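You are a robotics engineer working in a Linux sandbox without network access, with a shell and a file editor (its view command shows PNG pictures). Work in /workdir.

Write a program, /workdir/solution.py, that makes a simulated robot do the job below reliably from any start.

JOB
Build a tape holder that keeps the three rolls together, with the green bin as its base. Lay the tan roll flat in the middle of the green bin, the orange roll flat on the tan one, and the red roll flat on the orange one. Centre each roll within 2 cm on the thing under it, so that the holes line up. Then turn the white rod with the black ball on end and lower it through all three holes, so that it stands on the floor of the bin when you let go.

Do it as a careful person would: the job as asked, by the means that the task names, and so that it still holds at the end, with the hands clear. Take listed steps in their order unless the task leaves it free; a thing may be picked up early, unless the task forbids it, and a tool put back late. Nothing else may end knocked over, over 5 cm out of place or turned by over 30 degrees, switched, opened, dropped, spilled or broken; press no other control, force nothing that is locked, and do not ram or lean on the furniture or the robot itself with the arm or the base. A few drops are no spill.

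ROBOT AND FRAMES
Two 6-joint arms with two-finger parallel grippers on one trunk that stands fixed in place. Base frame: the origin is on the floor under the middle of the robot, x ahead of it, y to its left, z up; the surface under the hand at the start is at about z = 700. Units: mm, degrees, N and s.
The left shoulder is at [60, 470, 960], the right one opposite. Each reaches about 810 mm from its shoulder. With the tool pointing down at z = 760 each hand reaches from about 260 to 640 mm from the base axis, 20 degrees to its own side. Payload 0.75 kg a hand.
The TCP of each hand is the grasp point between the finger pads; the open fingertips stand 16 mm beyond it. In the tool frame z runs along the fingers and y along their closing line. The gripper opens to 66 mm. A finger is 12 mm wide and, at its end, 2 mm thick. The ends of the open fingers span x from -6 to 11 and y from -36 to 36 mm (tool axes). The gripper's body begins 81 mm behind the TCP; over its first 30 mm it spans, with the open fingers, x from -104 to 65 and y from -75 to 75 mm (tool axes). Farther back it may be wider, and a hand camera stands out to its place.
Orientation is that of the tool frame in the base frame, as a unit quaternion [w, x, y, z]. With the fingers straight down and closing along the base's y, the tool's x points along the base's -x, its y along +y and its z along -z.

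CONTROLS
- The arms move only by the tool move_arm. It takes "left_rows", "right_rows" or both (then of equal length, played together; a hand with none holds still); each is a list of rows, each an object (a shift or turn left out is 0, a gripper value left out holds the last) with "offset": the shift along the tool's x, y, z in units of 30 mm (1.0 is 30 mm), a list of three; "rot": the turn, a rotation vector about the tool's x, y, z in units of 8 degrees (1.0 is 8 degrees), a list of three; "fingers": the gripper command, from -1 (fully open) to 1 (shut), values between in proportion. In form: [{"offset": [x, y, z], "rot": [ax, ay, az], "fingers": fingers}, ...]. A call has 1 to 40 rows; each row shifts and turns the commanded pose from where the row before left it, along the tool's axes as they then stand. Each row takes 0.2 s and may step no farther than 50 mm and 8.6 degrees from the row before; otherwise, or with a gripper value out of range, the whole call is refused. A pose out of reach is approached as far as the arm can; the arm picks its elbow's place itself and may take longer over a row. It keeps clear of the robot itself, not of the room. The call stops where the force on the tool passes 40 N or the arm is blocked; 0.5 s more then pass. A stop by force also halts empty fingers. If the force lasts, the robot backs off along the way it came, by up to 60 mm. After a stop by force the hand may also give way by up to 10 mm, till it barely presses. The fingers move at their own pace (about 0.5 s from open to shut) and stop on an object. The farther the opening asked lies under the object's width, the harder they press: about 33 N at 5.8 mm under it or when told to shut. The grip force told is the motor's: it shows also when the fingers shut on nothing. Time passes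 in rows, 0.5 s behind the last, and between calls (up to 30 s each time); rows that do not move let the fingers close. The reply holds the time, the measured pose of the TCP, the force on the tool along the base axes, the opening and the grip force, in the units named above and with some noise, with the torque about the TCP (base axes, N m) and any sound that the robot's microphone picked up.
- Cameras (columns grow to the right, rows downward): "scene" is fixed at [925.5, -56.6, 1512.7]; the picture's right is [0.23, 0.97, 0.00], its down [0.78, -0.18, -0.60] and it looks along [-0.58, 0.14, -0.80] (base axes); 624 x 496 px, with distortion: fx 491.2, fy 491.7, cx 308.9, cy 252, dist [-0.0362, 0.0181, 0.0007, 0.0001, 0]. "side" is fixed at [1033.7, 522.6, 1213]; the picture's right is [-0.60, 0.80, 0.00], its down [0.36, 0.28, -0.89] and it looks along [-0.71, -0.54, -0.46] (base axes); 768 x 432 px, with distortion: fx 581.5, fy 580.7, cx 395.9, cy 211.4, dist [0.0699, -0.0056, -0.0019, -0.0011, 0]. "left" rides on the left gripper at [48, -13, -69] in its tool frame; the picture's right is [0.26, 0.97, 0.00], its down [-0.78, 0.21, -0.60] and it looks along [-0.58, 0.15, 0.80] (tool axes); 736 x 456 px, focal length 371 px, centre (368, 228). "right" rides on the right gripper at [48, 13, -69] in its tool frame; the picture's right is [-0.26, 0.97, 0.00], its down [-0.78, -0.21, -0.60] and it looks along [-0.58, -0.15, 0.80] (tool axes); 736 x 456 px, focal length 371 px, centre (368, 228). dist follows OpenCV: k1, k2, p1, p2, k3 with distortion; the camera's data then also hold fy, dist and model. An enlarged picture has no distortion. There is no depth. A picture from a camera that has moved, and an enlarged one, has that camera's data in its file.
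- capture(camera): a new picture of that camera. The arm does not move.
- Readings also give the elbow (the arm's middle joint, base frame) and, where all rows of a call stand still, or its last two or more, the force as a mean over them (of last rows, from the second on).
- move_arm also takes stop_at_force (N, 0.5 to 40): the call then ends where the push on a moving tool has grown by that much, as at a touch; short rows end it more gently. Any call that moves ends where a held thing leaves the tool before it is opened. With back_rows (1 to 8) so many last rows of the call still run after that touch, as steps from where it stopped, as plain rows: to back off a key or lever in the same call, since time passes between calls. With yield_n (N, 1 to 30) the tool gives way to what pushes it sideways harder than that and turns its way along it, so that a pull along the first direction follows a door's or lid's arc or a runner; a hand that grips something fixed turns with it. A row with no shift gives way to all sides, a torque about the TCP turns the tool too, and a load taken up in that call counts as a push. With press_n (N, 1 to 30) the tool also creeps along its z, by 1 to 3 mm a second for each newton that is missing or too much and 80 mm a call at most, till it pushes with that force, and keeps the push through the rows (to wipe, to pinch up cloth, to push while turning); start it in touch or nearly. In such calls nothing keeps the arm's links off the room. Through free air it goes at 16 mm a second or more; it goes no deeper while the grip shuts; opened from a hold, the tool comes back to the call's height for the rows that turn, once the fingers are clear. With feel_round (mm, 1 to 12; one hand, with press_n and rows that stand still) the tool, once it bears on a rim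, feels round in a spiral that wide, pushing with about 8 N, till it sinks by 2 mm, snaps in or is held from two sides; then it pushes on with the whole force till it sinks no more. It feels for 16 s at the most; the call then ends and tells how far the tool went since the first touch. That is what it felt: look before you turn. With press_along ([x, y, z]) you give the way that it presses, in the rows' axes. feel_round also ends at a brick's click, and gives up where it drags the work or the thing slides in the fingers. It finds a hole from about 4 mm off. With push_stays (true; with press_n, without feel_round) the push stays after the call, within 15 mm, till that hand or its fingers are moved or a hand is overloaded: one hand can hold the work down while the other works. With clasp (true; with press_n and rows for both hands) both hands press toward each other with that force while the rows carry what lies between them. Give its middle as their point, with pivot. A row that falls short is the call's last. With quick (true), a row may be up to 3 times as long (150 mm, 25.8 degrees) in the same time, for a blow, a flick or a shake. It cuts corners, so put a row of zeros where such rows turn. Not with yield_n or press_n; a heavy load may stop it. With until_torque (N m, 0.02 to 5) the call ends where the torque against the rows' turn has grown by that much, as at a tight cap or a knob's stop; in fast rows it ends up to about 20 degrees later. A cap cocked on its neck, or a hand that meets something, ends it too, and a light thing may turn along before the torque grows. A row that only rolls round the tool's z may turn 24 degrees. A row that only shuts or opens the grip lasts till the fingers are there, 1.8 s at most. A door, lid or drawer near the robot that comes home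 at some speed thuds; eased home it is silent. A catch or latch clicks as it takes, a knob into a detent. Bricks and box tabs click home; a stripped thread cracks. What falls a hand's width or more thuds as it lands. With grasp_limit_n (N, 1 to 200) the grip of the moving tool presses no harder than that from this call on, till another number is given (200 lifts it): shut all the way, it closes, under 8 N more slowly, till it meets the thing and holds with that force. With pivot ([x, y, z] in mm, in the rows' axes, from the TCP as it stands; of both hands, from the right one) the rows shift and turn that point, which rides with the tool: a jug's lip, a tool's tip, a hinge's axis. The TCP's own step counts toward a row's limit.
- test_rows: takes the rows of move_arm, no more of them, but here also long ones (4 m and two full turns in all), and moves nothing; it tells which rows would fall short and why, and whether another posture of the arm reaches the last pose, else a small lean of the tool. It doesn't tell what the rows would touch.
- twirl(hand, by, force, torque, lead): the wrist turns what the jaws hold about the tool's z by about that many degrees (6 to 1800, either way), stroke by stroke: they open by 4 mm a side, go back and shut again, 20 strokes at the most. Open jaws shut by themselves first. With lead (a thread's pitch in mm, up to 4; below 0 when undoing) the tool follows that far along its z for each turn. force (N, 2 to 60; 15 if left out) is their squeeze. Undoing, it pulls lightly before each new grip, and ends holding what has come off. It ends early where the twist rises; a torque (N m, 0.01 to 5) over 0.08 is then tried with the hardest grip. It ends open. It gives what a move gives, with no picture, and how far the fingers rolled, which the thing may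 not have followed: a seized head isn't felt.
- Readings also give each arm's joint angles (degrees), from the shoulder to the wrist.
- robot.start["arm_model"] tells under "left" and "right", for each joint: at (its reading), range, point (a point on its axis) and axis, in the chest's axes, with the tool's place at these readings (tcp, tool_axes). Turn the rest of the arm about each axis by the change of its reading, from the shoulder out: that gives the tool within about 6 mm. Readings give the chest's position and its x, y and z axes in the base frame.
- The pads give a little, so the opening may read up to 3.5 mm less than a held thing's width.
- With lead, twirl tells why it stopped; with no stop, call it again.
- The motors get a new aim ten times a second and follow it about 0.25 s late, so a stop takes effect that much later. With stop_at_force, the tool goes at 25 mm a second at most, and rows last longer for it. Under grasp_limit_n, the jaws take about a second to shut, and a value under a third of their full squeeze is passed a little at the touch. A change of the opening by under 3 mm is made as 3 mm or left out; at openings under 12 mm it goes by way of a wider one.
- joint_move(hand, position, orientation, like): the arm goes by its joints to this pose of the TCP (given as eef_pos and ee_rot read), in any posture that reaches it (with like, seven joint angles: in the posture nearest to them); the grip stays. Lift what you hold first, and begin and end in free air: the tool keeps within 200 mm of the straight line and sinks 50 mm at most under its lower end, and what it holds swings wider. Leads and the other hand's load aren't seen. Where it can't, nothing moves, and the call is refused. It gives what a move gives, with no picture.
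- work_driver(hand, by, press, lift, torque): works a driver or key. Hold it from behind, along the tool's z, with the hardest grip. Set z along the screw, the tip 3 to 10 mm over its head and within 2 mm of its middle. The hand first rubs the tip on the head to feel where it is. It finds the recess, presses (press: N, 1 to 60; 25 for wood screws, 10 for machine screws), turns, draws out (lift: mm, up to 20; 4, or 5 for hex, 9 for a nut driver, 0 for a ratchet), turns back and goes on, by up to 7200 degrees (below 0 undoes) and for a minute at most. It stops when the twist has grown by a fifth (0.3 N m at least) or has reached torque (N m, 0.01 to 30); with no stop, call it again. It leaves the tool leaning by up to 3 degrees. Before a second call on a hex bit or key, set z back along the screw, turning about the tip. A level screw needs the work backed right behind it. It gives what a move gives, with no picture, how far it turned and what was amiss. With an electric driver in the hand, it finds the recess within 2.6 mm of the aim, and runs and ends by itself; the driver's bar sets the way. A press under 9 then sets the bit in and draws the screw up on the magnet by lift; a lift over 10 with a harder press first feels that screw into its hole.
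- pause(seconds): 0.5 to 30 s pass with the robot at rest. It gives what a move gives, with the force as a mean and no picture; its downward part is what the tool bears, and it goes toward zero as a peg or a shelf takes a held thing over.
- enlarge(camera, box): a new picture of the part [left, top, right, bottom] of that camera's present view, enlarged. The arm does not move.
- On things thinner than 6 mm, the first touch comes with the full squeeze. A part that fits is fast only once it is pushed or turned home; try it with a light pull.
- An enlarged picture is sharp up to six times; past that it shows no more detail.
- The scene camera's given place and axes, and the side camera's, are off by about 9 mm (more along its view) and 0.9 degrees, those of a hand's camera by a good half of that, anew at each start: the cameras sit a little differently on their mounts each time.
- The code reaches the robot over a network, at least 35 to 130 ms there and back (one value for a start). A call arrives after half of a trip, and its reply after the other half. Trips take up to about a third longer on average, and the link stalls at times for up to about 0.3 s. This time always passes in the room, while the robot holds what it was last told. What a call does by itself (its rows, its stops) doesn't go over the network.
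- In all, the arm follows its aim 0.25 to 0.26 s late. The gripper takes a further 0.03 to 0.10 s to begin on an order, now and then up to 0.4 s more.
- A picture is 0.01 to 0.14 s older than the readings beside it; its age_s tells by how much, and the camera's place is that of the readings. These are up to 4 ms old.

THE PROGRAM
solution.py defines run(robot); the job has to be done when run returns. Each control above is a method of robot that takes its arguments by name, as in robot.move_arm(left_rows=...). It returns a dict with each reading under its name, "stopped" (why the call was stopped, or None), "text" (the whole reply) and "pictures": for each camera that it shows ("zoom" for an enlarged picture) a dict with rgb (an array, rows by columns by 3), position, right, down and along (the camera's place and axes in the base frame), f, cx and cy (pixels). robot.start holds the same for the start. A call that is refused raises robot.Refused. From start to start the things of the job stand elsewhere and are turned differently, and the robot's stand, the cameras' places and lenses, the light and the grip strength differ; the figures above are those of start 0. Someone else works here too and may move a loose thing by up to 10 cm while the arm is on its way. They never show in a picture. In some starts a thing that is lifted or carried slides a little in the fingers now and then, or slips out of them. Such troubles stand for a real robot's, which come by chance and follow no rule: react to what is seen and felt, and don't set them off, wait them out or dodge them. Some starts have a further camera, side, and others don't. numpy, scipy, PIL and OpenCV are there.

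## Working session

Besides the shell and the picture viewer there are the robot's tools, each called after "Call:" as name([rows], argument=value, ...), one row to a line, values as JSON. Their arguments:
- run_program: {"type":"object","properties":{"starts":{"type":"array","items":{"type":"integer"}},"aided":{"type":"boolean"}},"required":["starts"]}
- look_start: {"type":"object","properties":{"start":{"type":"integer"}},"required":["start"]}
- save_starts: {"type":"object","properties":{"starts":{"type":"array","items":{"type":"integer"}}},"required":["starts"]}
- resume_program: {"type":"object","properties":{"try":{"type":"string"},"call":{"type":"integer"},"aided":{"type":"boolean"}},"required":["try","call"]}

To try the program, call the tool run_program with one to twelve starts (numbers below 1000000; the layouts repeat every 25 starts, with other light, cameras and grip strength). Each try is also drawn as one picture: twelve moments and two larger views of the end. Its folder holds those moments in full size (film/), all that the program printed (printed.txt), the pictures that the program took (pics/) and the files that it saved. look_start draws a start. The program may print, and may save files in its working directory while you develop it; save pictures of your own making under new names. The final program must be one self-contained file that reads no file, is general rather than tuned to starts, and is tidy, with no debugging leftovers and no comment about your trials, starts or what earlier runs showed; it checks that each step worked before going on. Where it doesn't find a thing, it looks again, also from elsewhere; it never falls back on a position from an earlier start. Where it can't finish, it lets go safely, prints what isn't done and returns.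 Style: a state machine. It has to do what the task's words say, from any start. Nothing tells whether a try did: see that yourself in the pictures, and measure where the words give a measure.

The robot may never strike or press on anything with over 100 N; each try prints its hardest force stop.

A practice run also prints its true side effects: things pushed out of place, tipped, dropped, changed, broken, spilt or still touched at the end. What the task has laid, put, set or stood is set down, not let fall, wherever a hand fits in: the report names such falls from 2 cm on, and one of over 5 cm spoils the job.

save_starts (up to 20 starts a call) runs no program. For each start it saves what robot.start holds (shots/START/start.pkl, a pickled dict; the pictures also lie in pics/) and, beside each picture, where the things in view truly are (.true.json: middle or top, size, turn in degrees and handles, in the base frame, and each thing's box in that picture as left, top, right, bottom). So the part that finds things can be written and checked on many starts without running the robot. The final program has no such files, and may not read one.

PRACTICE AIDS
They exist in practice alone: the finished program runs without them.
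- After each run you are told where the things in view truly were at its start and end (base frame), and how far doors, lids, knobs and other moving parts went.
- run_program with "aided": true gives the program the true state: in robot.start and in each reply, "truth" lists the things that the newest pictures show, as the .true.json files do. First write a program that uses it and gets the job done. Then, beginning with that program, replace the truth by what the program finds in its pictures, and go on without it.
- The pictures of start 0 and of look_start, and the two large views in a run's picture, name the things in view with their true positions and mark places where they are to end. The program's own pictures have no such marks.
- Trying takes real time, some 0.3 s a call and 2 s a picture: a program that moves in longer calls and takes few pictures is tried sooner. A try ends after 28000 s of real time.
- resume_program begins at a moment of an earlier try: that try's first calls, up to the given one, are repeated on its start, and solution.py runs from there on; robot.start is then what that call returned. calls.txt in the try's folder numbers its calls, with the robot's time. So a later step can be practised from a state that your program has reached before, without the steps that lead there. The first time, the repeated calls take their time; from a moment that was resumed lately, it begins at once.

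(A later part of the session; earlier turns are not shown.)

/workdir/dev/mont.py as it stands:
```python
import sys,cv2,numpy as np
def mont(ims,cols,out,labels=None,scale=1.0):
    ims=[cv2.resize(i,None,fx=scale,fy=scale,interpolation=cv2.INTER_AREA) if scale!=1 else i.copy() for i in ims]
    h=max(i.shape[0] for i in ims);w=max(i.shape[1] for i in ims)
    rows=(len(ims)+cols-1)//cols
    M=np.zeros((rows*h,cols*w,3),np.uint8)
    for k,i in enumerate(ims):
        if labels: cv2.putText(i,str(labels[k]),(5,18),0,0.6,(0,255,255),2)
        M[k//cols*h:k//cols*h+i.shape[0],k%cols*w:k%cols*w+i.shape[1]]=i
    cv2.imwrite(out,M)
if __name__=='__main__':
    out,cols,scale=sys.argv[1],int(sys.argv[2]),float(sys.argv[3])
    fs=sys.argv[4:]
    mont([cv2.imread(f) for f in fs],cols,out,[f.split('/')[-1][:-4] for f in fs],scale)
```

```bash
cd /workdir && ls -la . src dev old runs && cat src/a_geometry.py src/b_views.py
```

```text
.:
total 68
drwxr-xr-x  9 agent agent  4096 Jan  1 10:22 .
drwxr-xr-x 22 root  root   4096 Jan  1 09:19 ..
drwxr-xr-x  2 agent agent  4096 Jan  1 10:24 dev
drwxr-xr-x  2 agent agent  4096 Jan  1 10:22 old
drwxr-xr-x  2 agent agent  4096 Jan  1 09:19 pics
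drwxr-xr-x  9 agent agent  4096 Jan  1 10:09 runs
drwxr-xr-x 35 agent agent  4096 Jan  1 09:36 shots
-rw-r--r--  1 agent agent 29842 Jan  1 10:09 solution.py
drwxr-xr-x  2 agent agent  4096 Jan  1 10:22 src
drwxr-xr-x  3 agent agent  4096 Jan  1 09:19 start0

dev:
total 12588
drwxr-xr-x 2 agent agent    4096 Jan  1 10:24 .
drwxr-xr-x 9 agent agent    4096 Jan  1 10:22 ..
-rw-r--r-- 1 agent agent 2030110 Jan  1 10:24 a.png
-rw-r--r-- 1 agent agent    1575 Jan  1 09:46 colstat.py
-rw-r--r-- 1 agent agent    1615 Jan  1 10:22 common.py
-rw-r--r-- 1 agent agent    4895 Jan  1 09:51 exp_base.py
-rw-r--r-- 1 agent agent     659 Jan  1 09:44 kin0.py
-rw-r--r-- 1 agent agent 3702496 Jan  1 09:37 m0.png
-rw-r--r-- 1 agent agent 3891763 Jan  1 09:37 m1.png
-rw-r--r-- 1 agent agent 3169429 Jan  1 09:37 m2.png
-rw-r--r-- 1 agent agent     734 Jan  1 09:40 mont.py
-rw-r--r-- 1 agent agent    2680 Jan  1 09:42 mot.py
-rw-r--r-- 1 agent agent    1034 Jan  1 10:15 plot.py
-rw-r--r-- 1 agent agent     880 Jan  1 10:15 sid.py
-rw-r--r-- 1 agent agent     958 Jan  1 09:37 summ.py
-rw-r--r-- 1 agent agent    2492 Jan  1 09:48 t1.py
-rw-r--r-- 1 agent agent     990 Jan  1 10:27 t10.py
-rw-r--r-- 1 agent agent     684 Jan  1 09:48 t2.py
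-rw-r--r-- 1 agent agent    3023 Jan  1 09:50 t3.py
-rw-r--r-- 1 agent agent    1017 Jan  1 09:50 t4.py
-rw-r--r-- 1 agent agent     700 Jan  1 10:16 t5.py
-rw-r--r-- 1 agent agent    1325 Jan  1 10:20 t6.py
-rw-r--r-- 1 agent agent    1296 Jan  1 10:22 t7.py
-rw-r--r-- 1 agent agent    1528 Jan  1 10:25 t8.py
-rw-r--r-- 1 agent agent     474 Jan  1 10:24 t9.py

old:
total 36
drwxr-xr-x 2 agent agent  4096 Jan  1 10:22 .
drwxr-xr-x 9 agent agent  4096 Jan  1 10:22 ..
-rw-r--r-- 1 agent agent  2185 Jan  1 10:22 a_geometry.py
-rw-r--r-- 1 agent agent 18275 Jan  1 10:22 b_views.py
-rw-r--r-- 1 agent agent  2836 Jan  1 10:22 c_kin.py

runs:
total 36
drwxr-xr-x 9 agent agent 4096 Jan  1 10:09 .
drwxr-xr-x 9 agent agent 4096 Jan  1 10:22 ..
drwxr-xr-x 4 agent agent 4096 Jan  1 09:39 003_start0
drwxr-xr-x 4 agent agent 4096 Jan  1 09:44 004_start0
drwxr-xr-x 4 agent agent 4096 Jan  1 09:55 005_start0
drwxr-xr-x 4 agent agent 4096 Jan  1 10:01 006_start0
drwxr-xr-x 4 agent agent 4096 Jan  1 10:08 007_start0
drwxr-xr-x 4 agent agent 4096 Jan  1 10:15 008_start0
drwxr-xr-x 4 agent agent 4096 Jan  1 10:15 008_start1

src:
total 48
drwxr-xr-x 2 agent agent  4096 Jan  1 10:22 .
drwxr-xr-x 9 agent agent  4096 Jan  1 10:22 ..
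-rw-r--r-- 1 agent agent  2469 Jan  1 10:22 a_geometry.py
-rw-r--r-- 1 agent agent  4391 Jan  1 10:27 b_views.py
-rw-r--r-- 1 agent agent 10288 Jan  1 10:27 c_things.py
-rw-r--r-- 1 agent agent  7282 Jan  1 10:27 d_fit.py
-rw-r--r-- 1 agent agent  3277 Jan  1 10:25 e_find.py
-rw-r--r-- 1 agent agent  2552 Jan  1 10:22 f_chain.py
import itertools

import cv2
import numpy as np
from scipy.spatial.transform import Rotation

TABLE_Z = 700.0
UP = np.array([0.0, 0.0, 1.0])
HANDS = ("left", "right")


# ---------------------------------------------------------------- geometry
# A pose is a 4 x 4 matrix. Lengths are in mm, angles in degrees.

def unit(v):
    v = np.asarray(v, float)
    return v / (np.linalg.norm(v, axis=-1, keepdims=True) + 1e-12)


def heading(angle):
    return np.array([np.cos(np.radians(angle)), np.sin(np.radians(angle)), 0.0])


def bearing(v):
    return np.degrees(np.arctan2(v[1], v[0]))


def wrap(angle, period=360.0):
    return (angle + period / 2) % period - period / 2


def angle_between(a, b):
    return np.degrees(np.arccos(np.clip(unit(a) @ unit(b), -1, 1)))


def turn(vector):
    """The rotation matrix of a rotation vector."""
    return cv2.Rodrigues(np.radians(np.asarray(vector, float)))[0]


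def about_y(angle):
    c, s = np.cos(np.radians(angle)), np.sin(np.radians(angle))
    return np.array([[c, 0, s], [0, 1, 0], [-s, 0, c]])


def about_z(angle):
    c, s = np.cos(np.radians(angle)), np.sin(np.radians(angle))
    return np.array([[c, -s, 0], [s, c, 0], [0, 0, 1]])


def turn_vector(matrix):
    return Rotation.from_matrix(matrix).as_rotvec(degrees=True)


def turn_onto(a, b):
    """The smallest rotation that takes direction a to direction b."""
    return turn(unit(np.cross(a, b)) * angle_between(a, b))


def pose(position=(0, 0, 0), axes=None):
    result = np.eye(4)
    result[:3, 3] = position
    if axes is not None:
        result[:3, :3] = axes
    return result


def inverse(frame):
    return pose(-frame[:3, :3].T @ frame[:3, 3], frame[:3, :3].T)


def to_world(frame, points):
    return np.asarray(points, float) @ frame[:3, :3].T + frame[:3, 3]


def to_local(frame, points):
    return (np.asarray(points, float) - frame[:3, 3]) @ frame[:3, :3]


def moved(frame, shift=(0, 0, 0), rotation=(0, 0, 0)):
    """The pose shifted, and turned about its own origin, along the world's axes."""
    return pose(frame[:3, 3] + shift, turn(rotation) @ frame[:3, :3])


def difference(a, b):
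    """The shift and the rotation vector that lead from pose b to pose a."""
    return np.r_[a[:3, 3] - b[:3, 3], turn_vector(a[:3, :3] @ b[:3, :3].T)]


def blend(a, b, share):
    step = difference(b, a) * share
    return moved(a, step[:3], step[3:])


def ramp(x, low, high):
    return np.clip((x - low) / (high - low), 0.0, 1.0)


# ---------------------------------------------------------------- pictures

TABLE_COLOUR = np.array([0.59, 0.925, 1.0])
# Hue ramps up between the first two numbers and down between the next two;
# the last two are the ramp of the saturation.
HUES = {
    "red": (-28, -18, 10, 16, 0.18, 0.30),
    "orange": (11, 17, 33, 39, 0.22, 0.34),
    "tan": (32, 38, 66, 85, 0.14, 0.26),
    "warm": (-28, -18, 66, 85, 0.16, 0.28),
    "green": (105, 122, 158, 172, 0.25, 0.40),
    "bin": (115, 128, 148, 154, 0.30, 0.45),
    "table": (170, 180, 205, 220, 0.12, 0.22),
}


def colour_balance(rgb):
    """Channel gains that take a camera's colour cast out, judged by the table."""
    small = rgb[::4, ::4].astype(np.float32) / 255
    hue, sat, val = cv2.split(cv2.cvtColor(small, cv2.COLOR_RGB2HSV))
    table = (hue > 176) & (hue < 206) & (sat > 0.2) & (sat < 0.6) & (val > 0.4) & (val < 0.97)
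    if table.mean() < 0.04:
        return np.ones(3, np.float32)
    gains = TABLE_COLOUR / np.median(small[table], axis=0)
    return np.clip(gains / gains[1], 0.85, 1.18).astype(np.float32)


def camera_pose(picture):
    axes = np.array([picture["right"], picture["down"], picture["along"]], float).T
    return pose(picture["position"], Rotation.from_matrix(axes).as_matrix())


class Body:
    """Anything with a pose that a fit may adjust."""

    def __init__(self, frame):
        self.pose = np.array(frame, float)

    @property
    def position(self):
        return self.pose[:3, 3]


class View:
    """A picture whose camera sits at `mount` on `body`."""

    def __init__(self, picture, body, gains, mount=None):
        self.body = body
        self.on_hand = mount is not None
        self.mount = mount if self.on_hand else np.eye(4)
        self.focal = np.array([picture["f"], picture.get("fy", picture["f"])], float)
        self.centre = np.array([picture["cx"], picture["cy"]], float) - 0.5
        self.dist = picture.get("dist")
        raw = np.asarray(picture["rgb"], np.float32) / 255
        self.rgb = cv2.GaussianBlur(raw, (0, 0), 0.8) * gains
        self.size = np.array(self.rgb.shape[1::-1])
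        self.maps = {}

    @property
    def camera(self):
        return self.body.pose @ self.mount

    def project(self, points):
        local = to_local(self.camera, points)
        flat = local[..., :2] / np.maximum(local[..., 2:], 1.0)
        if self.dist is not None:
            k1, k2, p1, p2, k3 = self.dist
            x, y = np.moveaxis(np.clip(flat, -1.5, 1.5), -1, 0)
            r = x * x + y * y
            s = 1 + r * (k1 + r * (k2 + r * k3))
            flat = np.stack([x * s + 2 * p1 * x * y + p2 * (r + 2 * x * x),
                             y * s + 2 * p2 * x * y + p1 * (r + 2 * y * y)], -1)
        return flat * self.focal + self.centre

    def depth(self, points):
        return to_local(self.camera, points)[..., 2]

    def shows(self, points, margin=3):
        pixels = self.project(points)
        inside = np.all((pixels > margin) & (pixels < self.size - 1 - margin), axis=-1)
        return inside & (self.depth(points) > 15)

    def likeness(self, colour):
        """For each pixel, how well it matches the named colour, from 0 to 1."""
        if colour not in self.maps:
            hue, sat, val = cv2.split(cv2.cvtColor(self.rgb, cv2.COLOR_RGB2HSV))
            if colour in ("white", "grey"):
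                match = ramp(-sat, -0.28, -0.16) * ramp(val, 0.38, 0.55)
            elif colour == "black":
                match = ramp(-val, -0.42, -0.28) * ramp(-sat * val, -0.16, -0.10)
            else:
                a, b, c, d, pale, strong = HUES[colour]
                hue = np.where(hue > 300, hue - 360, hue)
                match = (ramp(hue, a, b) * ramp(-hue, -d, -c) * ramp(sat, pale, strong)
                         * ramp(sat * val, 0.03, 0.07))
            self.maps[colour] = match.astype(np.float32)
        return self.maps[colour]

    def amount(self, colour, points):
        """How much of the colour the picture shows at those of the points that it takes in."""
        pixels = self.project(points)[self.shows(points)]
        return self.sample(self.likeness(colour), pixels[None]).mean() if len(pixels) else 0.0

    @staticmethod
    def sample(image, pixels, border=cv2.BORDER_REPLICATE):
        return cv2.remap(image, pixels.astype(np.float32), None, cv2.INTER_LINEAR, borderMode=border)
```

```bash
cd /workdir && cat src/c_things.py src/d_fit.py
```

```text
# ---------------------------------------------------------------- the things

def box_gap(offsets, half):
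    """The distance from a box about the origin; below 0 inside it."""
    beyond = abs(offsets) - half
    return np.linalg.norm(np.maximum(beyond, 0), axis=-1) + np.minimum(beyond.max(-1), 0)


def ring_gap(points, inner, outer, low, high, axis=2):
    """The distance from a hollow cylinder about one of the axes; below 0 inside it."""
    radius = np.linalg.norm(np.delete(points, axis, -1), axis=-1)
    offsets = np.stack([radius - (inner + outer) / 2, points[..., axis] - (low + high) / 2], -1)
    return box_gap(offsets, [(outer - inner) / 2, (high - low) / 2])


def circle(count):
    return np.array([heading(angle) for angle in np.arange(count) * 360 / count])


def rectangle(half, count):
    side = np.linspace(-1, 1, count)
    return np.array([p for s in side for p in ((s, -1), (s, 1), (-1, s), (1, s))]) * half


class Edges:
    """Points on a thing's edges, with the edges' directions and the way to their coloured side."""

    def __init__(self):
        self.parts = []

    def add(self, points, along, inward, colour, crease=False, keep=True):
        """A crease is a fold within the colour that is brighter on the inward side."""
        points = np.asarray(points, float)
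        keep = np.broadcast_to(keep, len(points))
        self.parts.append([np.broadcast_to(a, points.shape)[keep] for a in (points, along, inward)]
                          + [np.full(keep.sum(), colour, "U8"), np.full(keep.sum(), crease)])

    def line(self, a, b, count, inward, colour, crease=False):
        a, b = np.asarray(a, float), np.asarray(b, float)
        share = (np.arange(count)[:, None] + 0.5) / count
        self.add(a + share * (b - a), unit(b - a), inward, colour, crease)

    def flanks(self, eye, axis, radius, low, high, count, colour):
        """The two straight outlines of a cylinder about `axis` through the origin."""
        across = eye - (eye @ axis) * axis
        if np.linalg.norm(across) < 1.1 * radius:
            return
        cos = radius / np.linalg.norm(across)
        for side in (-1, 1):
            out = cos * unit(across) + side * np.sqrt(1 - cos * cos) * np.cross(axis, unit(across))
            self.line(radius * out + low * axis, radius * out + high * axis, count, -out, colour)

    def arrays(self):
        return [np.concatenate(column) for column in zip(*self.parts)]


class Thing(Body):
    """A thing of the job. In its own frame it tells:

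    edges(eye): the edges that can be seen from there.
    gap(points): how far the points are from it.
    marks(): colour, height, flat points and weight of what a picture shows when it lies flat.
    coloured_right(view): whether the picture shows its colours where it is thought to be.
    rest is the height of its origin over what it lies on; yaws are the turns that look different.
    """

    def __init__(self):
        super().__init__(np.eye(4))
        self.found = False

    def distance(self, points):
        return self.gap(to_local(self.pose, points))


class Roll(Thing):
    """A roll of tape; its z is its axis and its origin its middle."""

    OUTER, CORE, HOLE, WALL_MIDDLE = 54.7, 40.8, 38.0, 44.6
    radius, yaws = 55.0, range(1)

    def __init__(self, colour, height):
        super().__init__()
        self.name, self.colour, self.rest = colour + " roll", colour, height / 2

    @property
    def tilt(self):
        return 90 - abs(90 - angle_between(self.pose[:3, 2], UP))

    def edges(self, eye):
        out = circle(72)
        along = np.cross(UP, out)
        face = UP * self.rest * np.sign(eye[2])
        side_seen = np.sum(unit(eye - self.OUTER * out) * out, axis=1)
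        edges = Edges()
        edges.add(self.OUTER * out - face, along, face, "warm", keep=side_seen > 0.05)
        edges.flanks(eye, UP, self.OUTER, 3 - self.rest, self.rest - 3, 8, "warm")
        if abs(eye[2]) > self.rest + 8:
            edges.add(self.CORE * out + face, along, out, "warm")
            edges.add(self.OUTER * out + face, along, -out, "warm", keep=side_seen < -0.02)
            edges.add(self.OUTER * out + face, along, -out, "warm", True, keep=side_seen > 0.1)
        else:
            edges.add(self.OUTER * out + face, along, -face, "warm", keep=side_seen > 0.05)
        return edges

    def gap(self, points):
        return ring_gap(points, self.HOLE, self.OUTER, -self.rest, self.rest)

    def marks(self):
        ring = circle(24)[:, :2]
        return [(self.colour, self.rest, 47 * ring, 0.6), (self.colour, 0, 52 * ring, 0.4),
                ("warm", self.rest, 22 * ring, -0.4), ("warm", self.rest, 70 * ring, -0.4)]

    def coloured_right(self, view):
        out = circle(36)
        points = to_world(self.pose, np.r_[self.OUTER * out - UP * self.rest / 2, 50 * out])
        amounts = {colour: view.amount(colour, points) for colour in ("tan", "orange", "red")}
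        return amounts[self.colour] >= max(0.12, *amounts.values())


class Bin(Thing):
    """The open bin; its x is its long axis and its origin the middle of its underside."""

    LIP, BODY, INSIDE = np.array([85.8, 65.8]), np.array([79.7, 59.7]), np.array([75.0, 55.0])
    RIM_Z, LIP_Z, FLOOR_Z = 59.5, 46.5, 6.3
    name, radius, rest, yaws = "green bin", 108.0, 0.0, range(0, 180, 10)

    def edges(self, eye):
        edges = Edges()
        for axis, sign in itertools.product((0, 1), (-1, 1)):
            out, along = np.eye(3)[axis] * sign, np.eye(3)[1 - axis]
            if eye @ out < self.LIP[axis]:
                levels = [(self.LIP, self.RIM_Z - 0.6, -out, False)]
            else:
                levels = [(self.BODY, 0.5, UP, False), (self.LIP, self.LIP_Z, UP, True)]
            if eye @ out < self.INSIDE[axis] - 25:
                levels += [(self.INSIDE, self.RIM_Z - 0.8, out, True), (self.INSIDE, self.FLOOR_Z, -out, True)]
            for half, z, inward, crease in levels:
                middle, reach = out * half[axis] + UP * z, along * (half[1 - axis] - 7)
                edges.line(middle - reach, middle + reach, 22 if axis else 16, inward, "green", crease)
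        for sx, sy in itertools.product((-1, 1), repeat=2):
            corner = np.r_[(self.BODY - 0.3) * (sx, sy), 0]
            if (eye[0] * sx > self.BODY[0]) != (eye[1] * sy > self.BODY[1]):
                edges.line(corner + 4 * UP, corner + 40 * UP, 6, -corner, "green")
        return edges

    def gap(self, points):
        def block(half, low, high):
            return box_gap(points - UP * (low + high) / 2, np.r_[half, (high - low) / 2])

        outside = np.minimum(block(self.BODY, 0, self.RIM_Z), block(self.LIP, self.LIP_Z, self.RIM_Z))
        return np.maximum(outside, -block(self.INSIDE, self.FLOOR_Z, 400))

    def marks(self):
        return [("bin", self.RIM_Z, rectangle(self.LIP - 6, 9), 0.6),
                ("bin", 0, rectangle(self.BODY - 6, 9), 0.4),
                ("bin", self.RIM_Z, rectangle(self.LIP + 12, 9), -0.5),
                ("bin", 0, rectangle(self.BODY + 14, 9), -0.5)]

    def coloured_right(self, view):
        rim = rectangle(self.LIP - 5, 9)
        return view.amount("green", to_world(self.pose, np.c_[rim, np.full(len(rim), self.RIM_Z)])) > 0.3


class Rod(Thing):
    """The rod; its x points from the yoke to the ball and its origin is its middle."""

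    HALF, TUBE, BALL, BALL_X, YOKE, YOKE_X = 100.0, 12.7, 21.0, 82.0, 27.0, -58.0
    name, radius, rest, yaws = "rod", 105.0, 21.0, range(0, 360, 8)

    @property
    def axis(self):
        return self.pose[:3, 0]

    def point(self, x):
        return self.position + x * self.axis

    def edges(self, eye):
        axis = np.array([1.0, 0, 0])
        edges = Edges()
        edges.flanks(eye, axis, self.TUBE, self.YOKE_X + 6, self.BALL_X - 22, 30, "white")
        middle = axis * self.BALL_X
        look = unit(eye - middle)
        cos = self.BALL / max(np.linalg.norm(eye - middle), 1.1 * self.BALL)
        first = unit(np.cross(look, axis + 1e-3))
        ring = circle(48) @ np.array([first, np.cross(look, first), look])
        out = cos * look + np.sqrt(1 - cos * cos) * ring
        edges.add(middle + self.BALL * out, np.cross(look, ring), -ring, "black", keep=abs(out[:, 0]) < 0.72)
        if 0.15 < unit(eye - axis * self.HALF)[0] and np.linalg.norm(eye - middle) < 250:
            out = np.roll(circle(32), 1, axis=1)
            end = np.where(out @ eye > self.TUBE, self.HALF - 1.3, self.HALF)[:, None] * axis
            edges.add(end + self.TUBE * out, np.cross(axis, out), -out, "grey")
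        return edges

    def gap(self, points):
        tube = ring_gap(points, -self.TUBE, self.TUBE, -self.HALF, self.HALF, axis=0)
        yoke = ring_gap(points, -self.YOKE, self.YOKE - 3, -self.HALF, self.YOKE_X, axis=0)
        ball = np.linalg.norm(points - [self.BALL_X, 0, 0], axis=-1) - self.BALL
        return np.minimum.reduce([tube, yoke, np.maximum(ball, points[..., 0] - self.HALF)])

    def marks(self):
        line = np.c_[np.linspace(-50, 50, 14), np.zeros(14)]
        ball = np.array([self.BALL_X - 3, 0]) + 9 * circle(6)[:, :2]
        return [("white", 0, line, 0.65), ("black", 0, ball, 0.35),
                ("white", 0, np.r_[line + [0, 36], line - [0, 36]], -0.65)]

    def coloured_right(self, view):
        tube = self.point(np.linspace(-50, 55, 14)[:, None])
        ball = to_world(self.pose, 15 * np.roll(circle(12), 1, axis=1) + [self.BALL_X - 4, 0, 0])
        return view.amount("white", tube) > 0.25 and view.amount("black", ball) > 0.4


class Fingers(Thing):
    """The outlines of the two fingers as the hand's own camera sees them, in the tool frame."""

    name, radius = "fingers", 80.0

    def __init__(self, opening):
        super().__init__()
        self.opening = opening

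    def edges(self, eye):
        edges = Edges()
        for side in (-1, 1):
            y = side * self.opening / 2
            edges.line([8.5, y + side * 1.45, 16], [17.1, y + side * 15.6, -29], 20, [-1, -side, 0], "black")
            edges.line([-1.3, y, 16], [8.5, y, 16], 8, [0, side, -1], "black")
            edges.line([-1.3, y, 16], [-12.1, y, -29], 20, [1, side, 0], "black")
        return edges

    def gap(self, points):
        return np.ones(points.shape[:-1])


# ---------------------------------------------------------------- fitting models to pictures

def hidden(points, eye, solids):
    """Which of the points have one of the solids between them and the eye."""
    steps = np.r_[np.arange(3, 120, 3.0), np.arange(120, 420, 10.0)]
    rays = points[:, None] + unit(eye - points)[:, None] * steps[:, None]
    before = steps < np.linalg.norm(eye - points, axis=1)[:, None]
    blocked = np.zeros(len(points), bool)
    for solid in solids:
        if np.linalg.norm(solid.position - points.mean(0)) < 400 + solid.radius:
            blocked |= np.any((solid.distance(rays) < -1) & before, axis=1)
    return blocked


class Match:
    """The edges that a picture shows near where a thing's model puts them."""

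    def __init__(self, view, thing, reach, others=()):
        self.view, self.thing = view, thing
        eye = view.camera[:3, 3]
        local, along, inward, colours, creases = thing.edges(to_local(thing.pose, eye)).arrays()
        points = to_world(thing.pose, local)
        keep = view.shows(points, 5)
        if keep.any():
            keep[keep] = ~hidden(points[keep], eye, [thing, *(o for o in others if o is not thing)])
        local, along, inward, colours, creases, points = (
            a[keep] for a in (local, along, inward, colours, creases, points))
        pixels = view.project(points)
        tangent = unit(view.project(to_world(thing.pose, local + 0.5 * along)) - pixels)
        normal = tangent @ [[0, 1], [-1, 0]]
        inside = view.project(to_world(thing.pose, local + 0.5 * unit(inward))) - pixels
        normal *= -np.sign(np.sum(normal * inside, axis=1))[:, None]
        scale = view.focal[0] / view.depth(points)
        offset, found = np.zeros(len(points)), np.zeros(len(points), bool)
        for colour in set(colours):
            some = colours == colour
            offset[some], found[some] = self.search(
                pixels[some], normal[some], reach * scale[some] + 1.5, colour, creases[some])
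        self.expected = len(points)
        self.local, self.normal, self.scale = local[found], normal[found], scale[found]
        self.target = (pixels + offset[:, None] * normal)[found]
        self.crease = creases[found]

    def search(self, pixels, normal, reach, colour, crease):
        """Along each normal, the offset of the edge that best fits the colours on its two sides."""
        view, gap = self.view, 3
        width = int(min(reach.max(), 110)) + gap + 1
        offsets = np.arange(-width, width + 1.0)
        line = pixels[:, None] + offsets[:, None] * normal[:, None]
        sideways = 1.5 * (normal @ [[0, 1], [-1, 0]])[:, None]

        def profile(image):
            return sum(view.sample(image, line + k * sideways) for k in (-1, 0, 1)) / 3

        rgb, like = profile(view.rgb), profile(view.likeness(colour))
        slope = np.linalg.norm(np.gradient(rgb, axis=1), axis=2)
        inner, outer = np.roll(like, gap, 1), np.roll(like, -gap, 1)
        light = rgb.sum(2) + 0.1
        darkening = 1 - np.roll(light, -gap, 1) / np.roll(light, gap, 1)
        fold = np.minimum(inner, outer) * ramp(darkening, 0.03, 0.3) * 0.7 * (reach < 25)[:, None]
        if colour == "green":  # The floor behind the bin is green too, but of a bluer kind.
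            outer = np.roll(profile(view.likeness("bin")), -gap, 1) * (1 - 0.4 * ramp(abs(darkening), 0.1, 0.3))
        outline = inner * (1 - outer)
        score = np.where(crease[:, None], fold, outline) * ramp(slope, 0.004, 0.02)
        if colour not in ("black", "grey"):  # Where a black finger covers a thing, that isn't its edge.
            score *= 1 - np.roll(profile(view.likeness("black")), -gap - 1, 1)
        peak = (slope >= np.roll(slope, 1, 1)) & (slope > np.roll(slope, -1, 1))
        seen = np.all((line > gap) & (line < view.size - 1 - gap), axis=2)
        score *= peak & seen & (abs(offsets) <= np.minimum(reach, width - gap - 1)[:, None])
        rank = score * np.sqrt(slope) * (1 - 0.5 * (offsets / reach[:, None]) ** 2) * (score > 0.15)
        best = np.clip(np.argmax(rank, axis=1), 1, len(offsets) - 2)
        rows = np.arange(len(pixels))
        a, b, c = (slope[rows, best + k] for k in (-1, 0, 1))
        fine = np.clip(0.5 * (a - c) / np.minimum(a - 2 * b + c, -1e-9), -0.5, 0.5)
        return offsets[best] + fine, rank[rows, best] > 0

    def errors(self):
        """How far each found edge lies outside the model's, in mm at the thing."""
        pixels = self.view.project(to_world(self.thing.pose, self.local))
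        return np.sum((self.target - pixels) * self.normal, axis=1) / self.scale

    def slopes(self, body):
        """How the model's edges move outward as the body shifts and turns."""
        points = to_world(self.thing.pose, self.local)
        camera = self.view.camera
        local = to_local(camera, points)
        sight = np.c_[self.normal, -np.sum(self.normal * local[:, :2], axis=1) / local[:, 2]]
        push = sight @ camera[:3, :3].T
        sign = (body is self.thing) - (body is self.view.body)
        return sign * np.c_[push, np.radians(np.cross(points - body.position, push))]

    def good(self):
        return int(np.sum(abs(self.errors()) < 0.6 + 1.0 / self.scale))


class Fit:
    """Adjusts the poses of the `free` bodies till the models' edges lie on the pictures' edges.

    sights: pairs of a view and a thing in it. free: for each body, how far it may be off
    (three shifts and three turns along the world's axes). reaches: how far to search, by turns.
    """

    def __init__(self, sights, free, reaches, others=()):
        bodies = list(free)
        priors = [body.pose.copy() for body in bodies]
        stiffness = 1 / np.concatenate([np.asarray(free[body], float) for body in bodies]) ** 2
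        for reach in reaches:
            self.matches = [Match(view, thing, reach, others) for view, thing in sights]
            for narrowing in (1.0, 0.5, 0.25, 0.15):
                system = np.diag(stiffness)
                pull = stiffness * np.concatenate([difference(p, b.pose) for p, b in zip(priors, bodies)])
                for match in self.matches:
                    errors = match.errors()
                    noise = 0.3 + 0.5 / match.scale
                    spread = np.maximum(noise, reach * narrowing)
                    weights = 1 / (1 + (errors / spread) ** 2) ** 2 / (noise * spread) / 6
                    slopes = np.hstack([match.slopes(body) for body in bodies])
                    system += slopes.T @ (slopes * weights[:, None])
                    pull += slopes.T @ (errors * weights)
                for body, step in zip(bodies, np.linalg.solve(system, pull).reshape(-1, 6)):
                    body.pose = moved(body.pose, step[:3], step[3:])
        self.doubt = dict(zip(bodies, np.sqrt(np.diag(np.linalg.inv(system))).reshape(-1, 6)))

    def good(self, thing, view=None):
        """How many of the thing's edge points lie on edges of the pictures."""
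        return sum(m.good() for m in self.matches if m.thing is thing and view in (None, m.view))

    def share(self, thing, view=None):
        expected = sum(m.expected for m in self.matches if m.thing is thing and view in (None, m.view))
        return self.good(thing, view) / max(expected, 1)
```

```bash
cd /workdir && cat src/e_find.py src/f_chain.py dev/common.py dev/t8.py
```

```text
# ---------------------------------------------------------------- finding things

CELL = 4.0
GRID = np.stack(np.meshgrid(np.arange(100, 900, CELL), np.arange(-720, 720, CELL), indexing="ij"), -1)
HELD_STILL = 1e-3


def from_above(view, colour, z):
    """The colour's likeness at each cell of the grid, in the level plane at height z."""
    points = np.dstack([GRID, np.full(GRID.shape[:2], z)])
    pixels = np.where(view.shows(points, 0)[..., None], view.project(points), -9)
    return view.sample(view.likeness(colour), pixels, cv2.BORDER_CONSTANT)


def table_area(view):
    """The cells within the outline of the table, as far as the picture shows it."""
    table = cv2.morphologyEx((from_above(view, "table", TABLE_Z) > 0.5).astype(np.uint8),
                             cv2.MORPH_OPEN, np.ones((9, 9)))
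    area = np.zeros_like(table)
    count, labels, stats, _ = cv2.connectedComponentsWithStats(table)
    if count > 1:
        large = 1 + np.flatnonzero(stats[1:, cv2.CC_STAT_AREA] > 0.15 * stats[1:, cv2.CC_STAT_AREA].max())
        cv2.fillConvexPoly(area, cv2.convexHull(cv2.findNonZero(np.isin(labels, large).astype(np.uint8))), 1)
    return area


def likely_poses(thing, view, base=TABLE_Z, count=5):
    """The places where the picture looks most as if the thing lay flat at the height `base`."""
    z = base + thing.rest
    layers = [(from_above(view, colour, z + height), points, weight)
              for colour, height, points, weight in thing.marks()]
    half = int(thing.radius / CELL) + 8
    scores = np.zeros((len(thing.yaws), *GRID.shape[:2]), np.float32)
    for score, yaw in zip(scores, thing.yaws):
        for image, points, weight in layers:
            cells = np.round(points @ about_z(yaw)[:2, :2].T / CELL).astype(int) + half
            kernel = np.zeros((2 * half + 1, 2 * half + 1), np.float32)
            np.add.at(kernel, tuple(cells.T), weight / len(points))
            score += cv2.filter2D(image, -1, kernel, borderType=cv2.BORDER_CONSTANT)
    area = table_area(view)
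    scores *= cv2.erode(area, np.ones((19, 19))) if isinstance(thing, Bin) else cv2.dilate(area, np.ones((25, 25)))
    yaws, poses, least = np.array(thing.yaws), [], max(0.15, 0.5 * scores.max())
    while len(poses) < count and scores.max() > least:
        k, *cell = np.unravel_index(scores.argmax(), scores.shape)
        place = GRID[tuple(cell)]
        poses.append(pose([*place, z], about_z(yaws[k])))
        for alike in np.flatnonzero(abs(wrap(yaws - yaws[k], thing.yaws.stop)) < 25):
            scores[alike][np.linalg.norm(GRID - place, axis=-1) < 25] = 0
    return poses


def best_fit(thing, views, guesses, doubt, others=(), reaches=(16, 8, 4, 2)):
    """Fits the thing from each guess. Where one fit is sound, the thing is left in the best pose."""
    before, best = thing.pose, None
    for guess in guesses:
        thing.pose = guess
        fit = Fit([(view, thing) for view in views], {thing: doubt}, reaches, others)
        merit = sum(fit.good(thing, view) * fit.share(thing, view) for view in views)
        if any(fit.confirms(thing, view) for view in views) and (best is None or merit > best[0]):
            best = merit, thing.pose
    thing.pose = before if best is None else best[1]
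    return best is not None

# ---------------------------------------------------------------- arm kinematics

class Chain:
    """One arm's joints: swing, shoulder, elbow, forearm roll, wrist bend and wrist roll."""

    UPPER, OFFSET, FOREARM, HAND = 300.0, 59.55, 300.0, 199.8
    MOVING = [0, 1, 3, 4, 5, 6]

    def __init__(self, start, hand):
        model = start["arm_model"][hand]
        self.shoulder = np.array(start["chest position"]) + model["point"][1]
        self.sense = np.array([1, 1, 1, 1, 1, 1.0])
        self.sense[[0, 3, 5]] = np.sign(model["axis"][0][2])
        self.low, self.high = np.array(model["range"])[self.MOVING].T

    def joints(self, reading):
        return np.array(reading)[self.MOVING] * self.sense

    def links(self, joints):
        """The elbow, the wrist and the tool's pose."""
        axes = about_z(joints[0]) @ about_y(joints[1])
        elbow = self.shoulder + axes @ [self.OFFSET, 0, self.UPPER]
        axes = axes @ about_y(joints[2])
        wrist = elbow + axes[:, 2] * self.FOREARM
        axes = axes @ about_z(joints[3]) @ about_y(joints[4]) @ about_z(joints[5])
        return elbow, wrist, pose(wrist + axes[:, 2] * self.HAND, axes)

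    def forward(self, joints):
        return self.links(joints)[2]

    def solve(self, tool):
        """The joint angles, elbow up and wrist bent forward, and how much reach is to spare."""
        arm = tool[:3, 3] - tool[:3, 2] * self.HAND - self.shoulder
        upper, span = np.hypot(self.UPPER, self.OFFSET), np.linalg.norm(arm)
        spare = upper + self.FOREARM - span
        bend = np.arccos(np.clip((span ** 2 - upper ** 2 - self.FOREARM ** 2) / (2 * upper * self.FOREARM), -1, 1))
        lift = np.arctan2(self.FOREARM * np.sin(bend), upper + self.FOREARM * np.cos(bend))
        kink = np.arctan2(self.OFFSET, self.UPPER)
        swing = bearing(arm)
        shoulder = np.degrees(np.arctan2(np.hypot(arm[0], arm[1]), arm[2]) - lift - kink)
        elbow = np.degrees(bend + kink)
        rest = (about_z(swing) @ about_y(shoulder + elbow)).T @ tool[:3, :3]
        roll = bearing(rest[:, 2])
        wrist = np.degrees(np.arccos(np.clip(rest[2, 2], -1, 1)))
        spin = bearing(((about_z(roll) @ about_y(wrist)).T @ rest)[:, 0])
        return np.array([swing, shoulder, elbow, roll, wrist, spin]), spare

    def jacobian(self, joints):
        """Shift and turn of the tool for one degree of each joint."""
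        here = self.forward(joints)
        return np.array([difference(self.forward(joints + 0.01 * step), here) / 0.01 for step in np.eye(6)]).T

import pickle,json,glob,sys,os,time
sys.path.insert(0,'/workdir/dev')
for _f in sorted(glob.glob('/workdir/src/*.py')):
    if os.environ.get('UPTO') and os.path.basename(_f)[0]>os.environ['UPTO']: break
    exec(compile(open(_f).read(),_f,'exec'))
from mont import mont
np.set_printoptions(precision=2,suppress=True,linewidth=200)
NAMES={'tape roll':'tan','marking tape roll':'orange','warning tape roll':'red','parts bin':'bin','downrod':'rod'}
def true_things(T):
    out={}
    for t in T:
        n=NAMES.get(t['name'])
        if n is None: continue
        c=np.array(t['centre'],float);R=turn([0,0,t['yaw']])
        if n=='bin': o=Bin();o.pose=pose(c-30*UP,R)
        elif n=='rod': o=Rod();o.pose=pose(c,R)
        else: o=Roll(n,50 if n=='orange' else 48);o.pose=pose(c,R)
        o.found=True;o.t=t;out[n]=o
    return out
def draw(view,matches,scale=1):
    im=np.clip(view.rgb[:,:,::-1]*255,0,255).astype(np.uint8).copy()
    im=cv2.resize(im,None,fx=scale,fy=scale)
    for m in matches:
        if m.view is not view: continue
        loc=m.thing.edges(to_local(m.thing.pose,view.camera[:3,3])).arrays()[0]
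        for p in view.project(to_world(m.thing.pose,loc)):
            if abs(p).max()<5000: cv2.circle(im,tuple(((p+.5)*scale-.5).round().astype(int)),1,(255,0,255),-1)
        e=m.errors()
        for p,q,s in zip(m.target,e,m.scale):
            cv2.circle(im,tuple(((p+.5)*scale-.5).round().astype(int)),2,(0,255,255) if abs(q)<0.6+1/s else (0,0,255),1)
    return im
def qpose(r,h):
    q=r[h+'_ee_rot'];return pose(r[h+'_eef_pos'],Rotation.from_quat([q[1],q[2],q[3],q[0]]).as_matrix())
import sys;sys.path.insert(0,'/workdir/dev')
from common import *
for n in range(33):
    S=pickle.load(open(f'shots/{n}/start.pkl','rb'));TT=[]
    for f in glob.glob(f'shots/{n}/pics/*.true.json'): TT+=json.load(open(f))['things']
    T=true_things(TT)
    for c in('scene','side'):
        p=S['pictures'][c];v=View(p,Body(camera_pose(p)),colour_balance(p['rgb']));line=f'{n:2d} {c:5s}';t0=time.time();ms=[]
        for k,th in dict(bin=Bin(),tan=Roll('tan',48),orange=Roll('orange',50),red=Roll('red',48),rod=Rod()).items():
            line+=f' |{k}';R=[]
            for i,g in enumerate(likely_poses(th,v)):
                th.pose=g;F=Fit([(v,th)],{th:[30,30,10,.5,.5,20]},[16,8,4,2])
                ok=k in T and np.linalg.norm(v.project(th.position)-v.project(T[k].position))*v.depth(th.position)/v.focal[0]<50
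                if ok and k=='rod': ok=angle_between(th.axis,T[k].axis)<10
                if ok and k=='bin': ok=abs(wrap(bearing(th.pose[:3,0])-T[k].t['yaw'],180))<8
                if th.coloured_right(v): R.append((F.share(th),ok,i,th.pose,F))
            R.sort(key=lambda r:-r[0])
            if R:
                th.pose=R[0][3];ms+=R[0][4].matches
                line+=f" {'' if R[0][1] else 'WRONG'}{R[0][0]:.2f}#{R[0][2]}"
                w=[r for r in R if not r[1]]
                line+=f' ({w[0][0]:.2f})' if w else '       '
            else: line+=' NONE'+('' if k in T else '(hidden)')
        print(line,'%.1fs'%(time.time()-t0))
        cv2.imwrite(f'/tmp/d_{n}_{c}.png',draw(v,ms,1))
```

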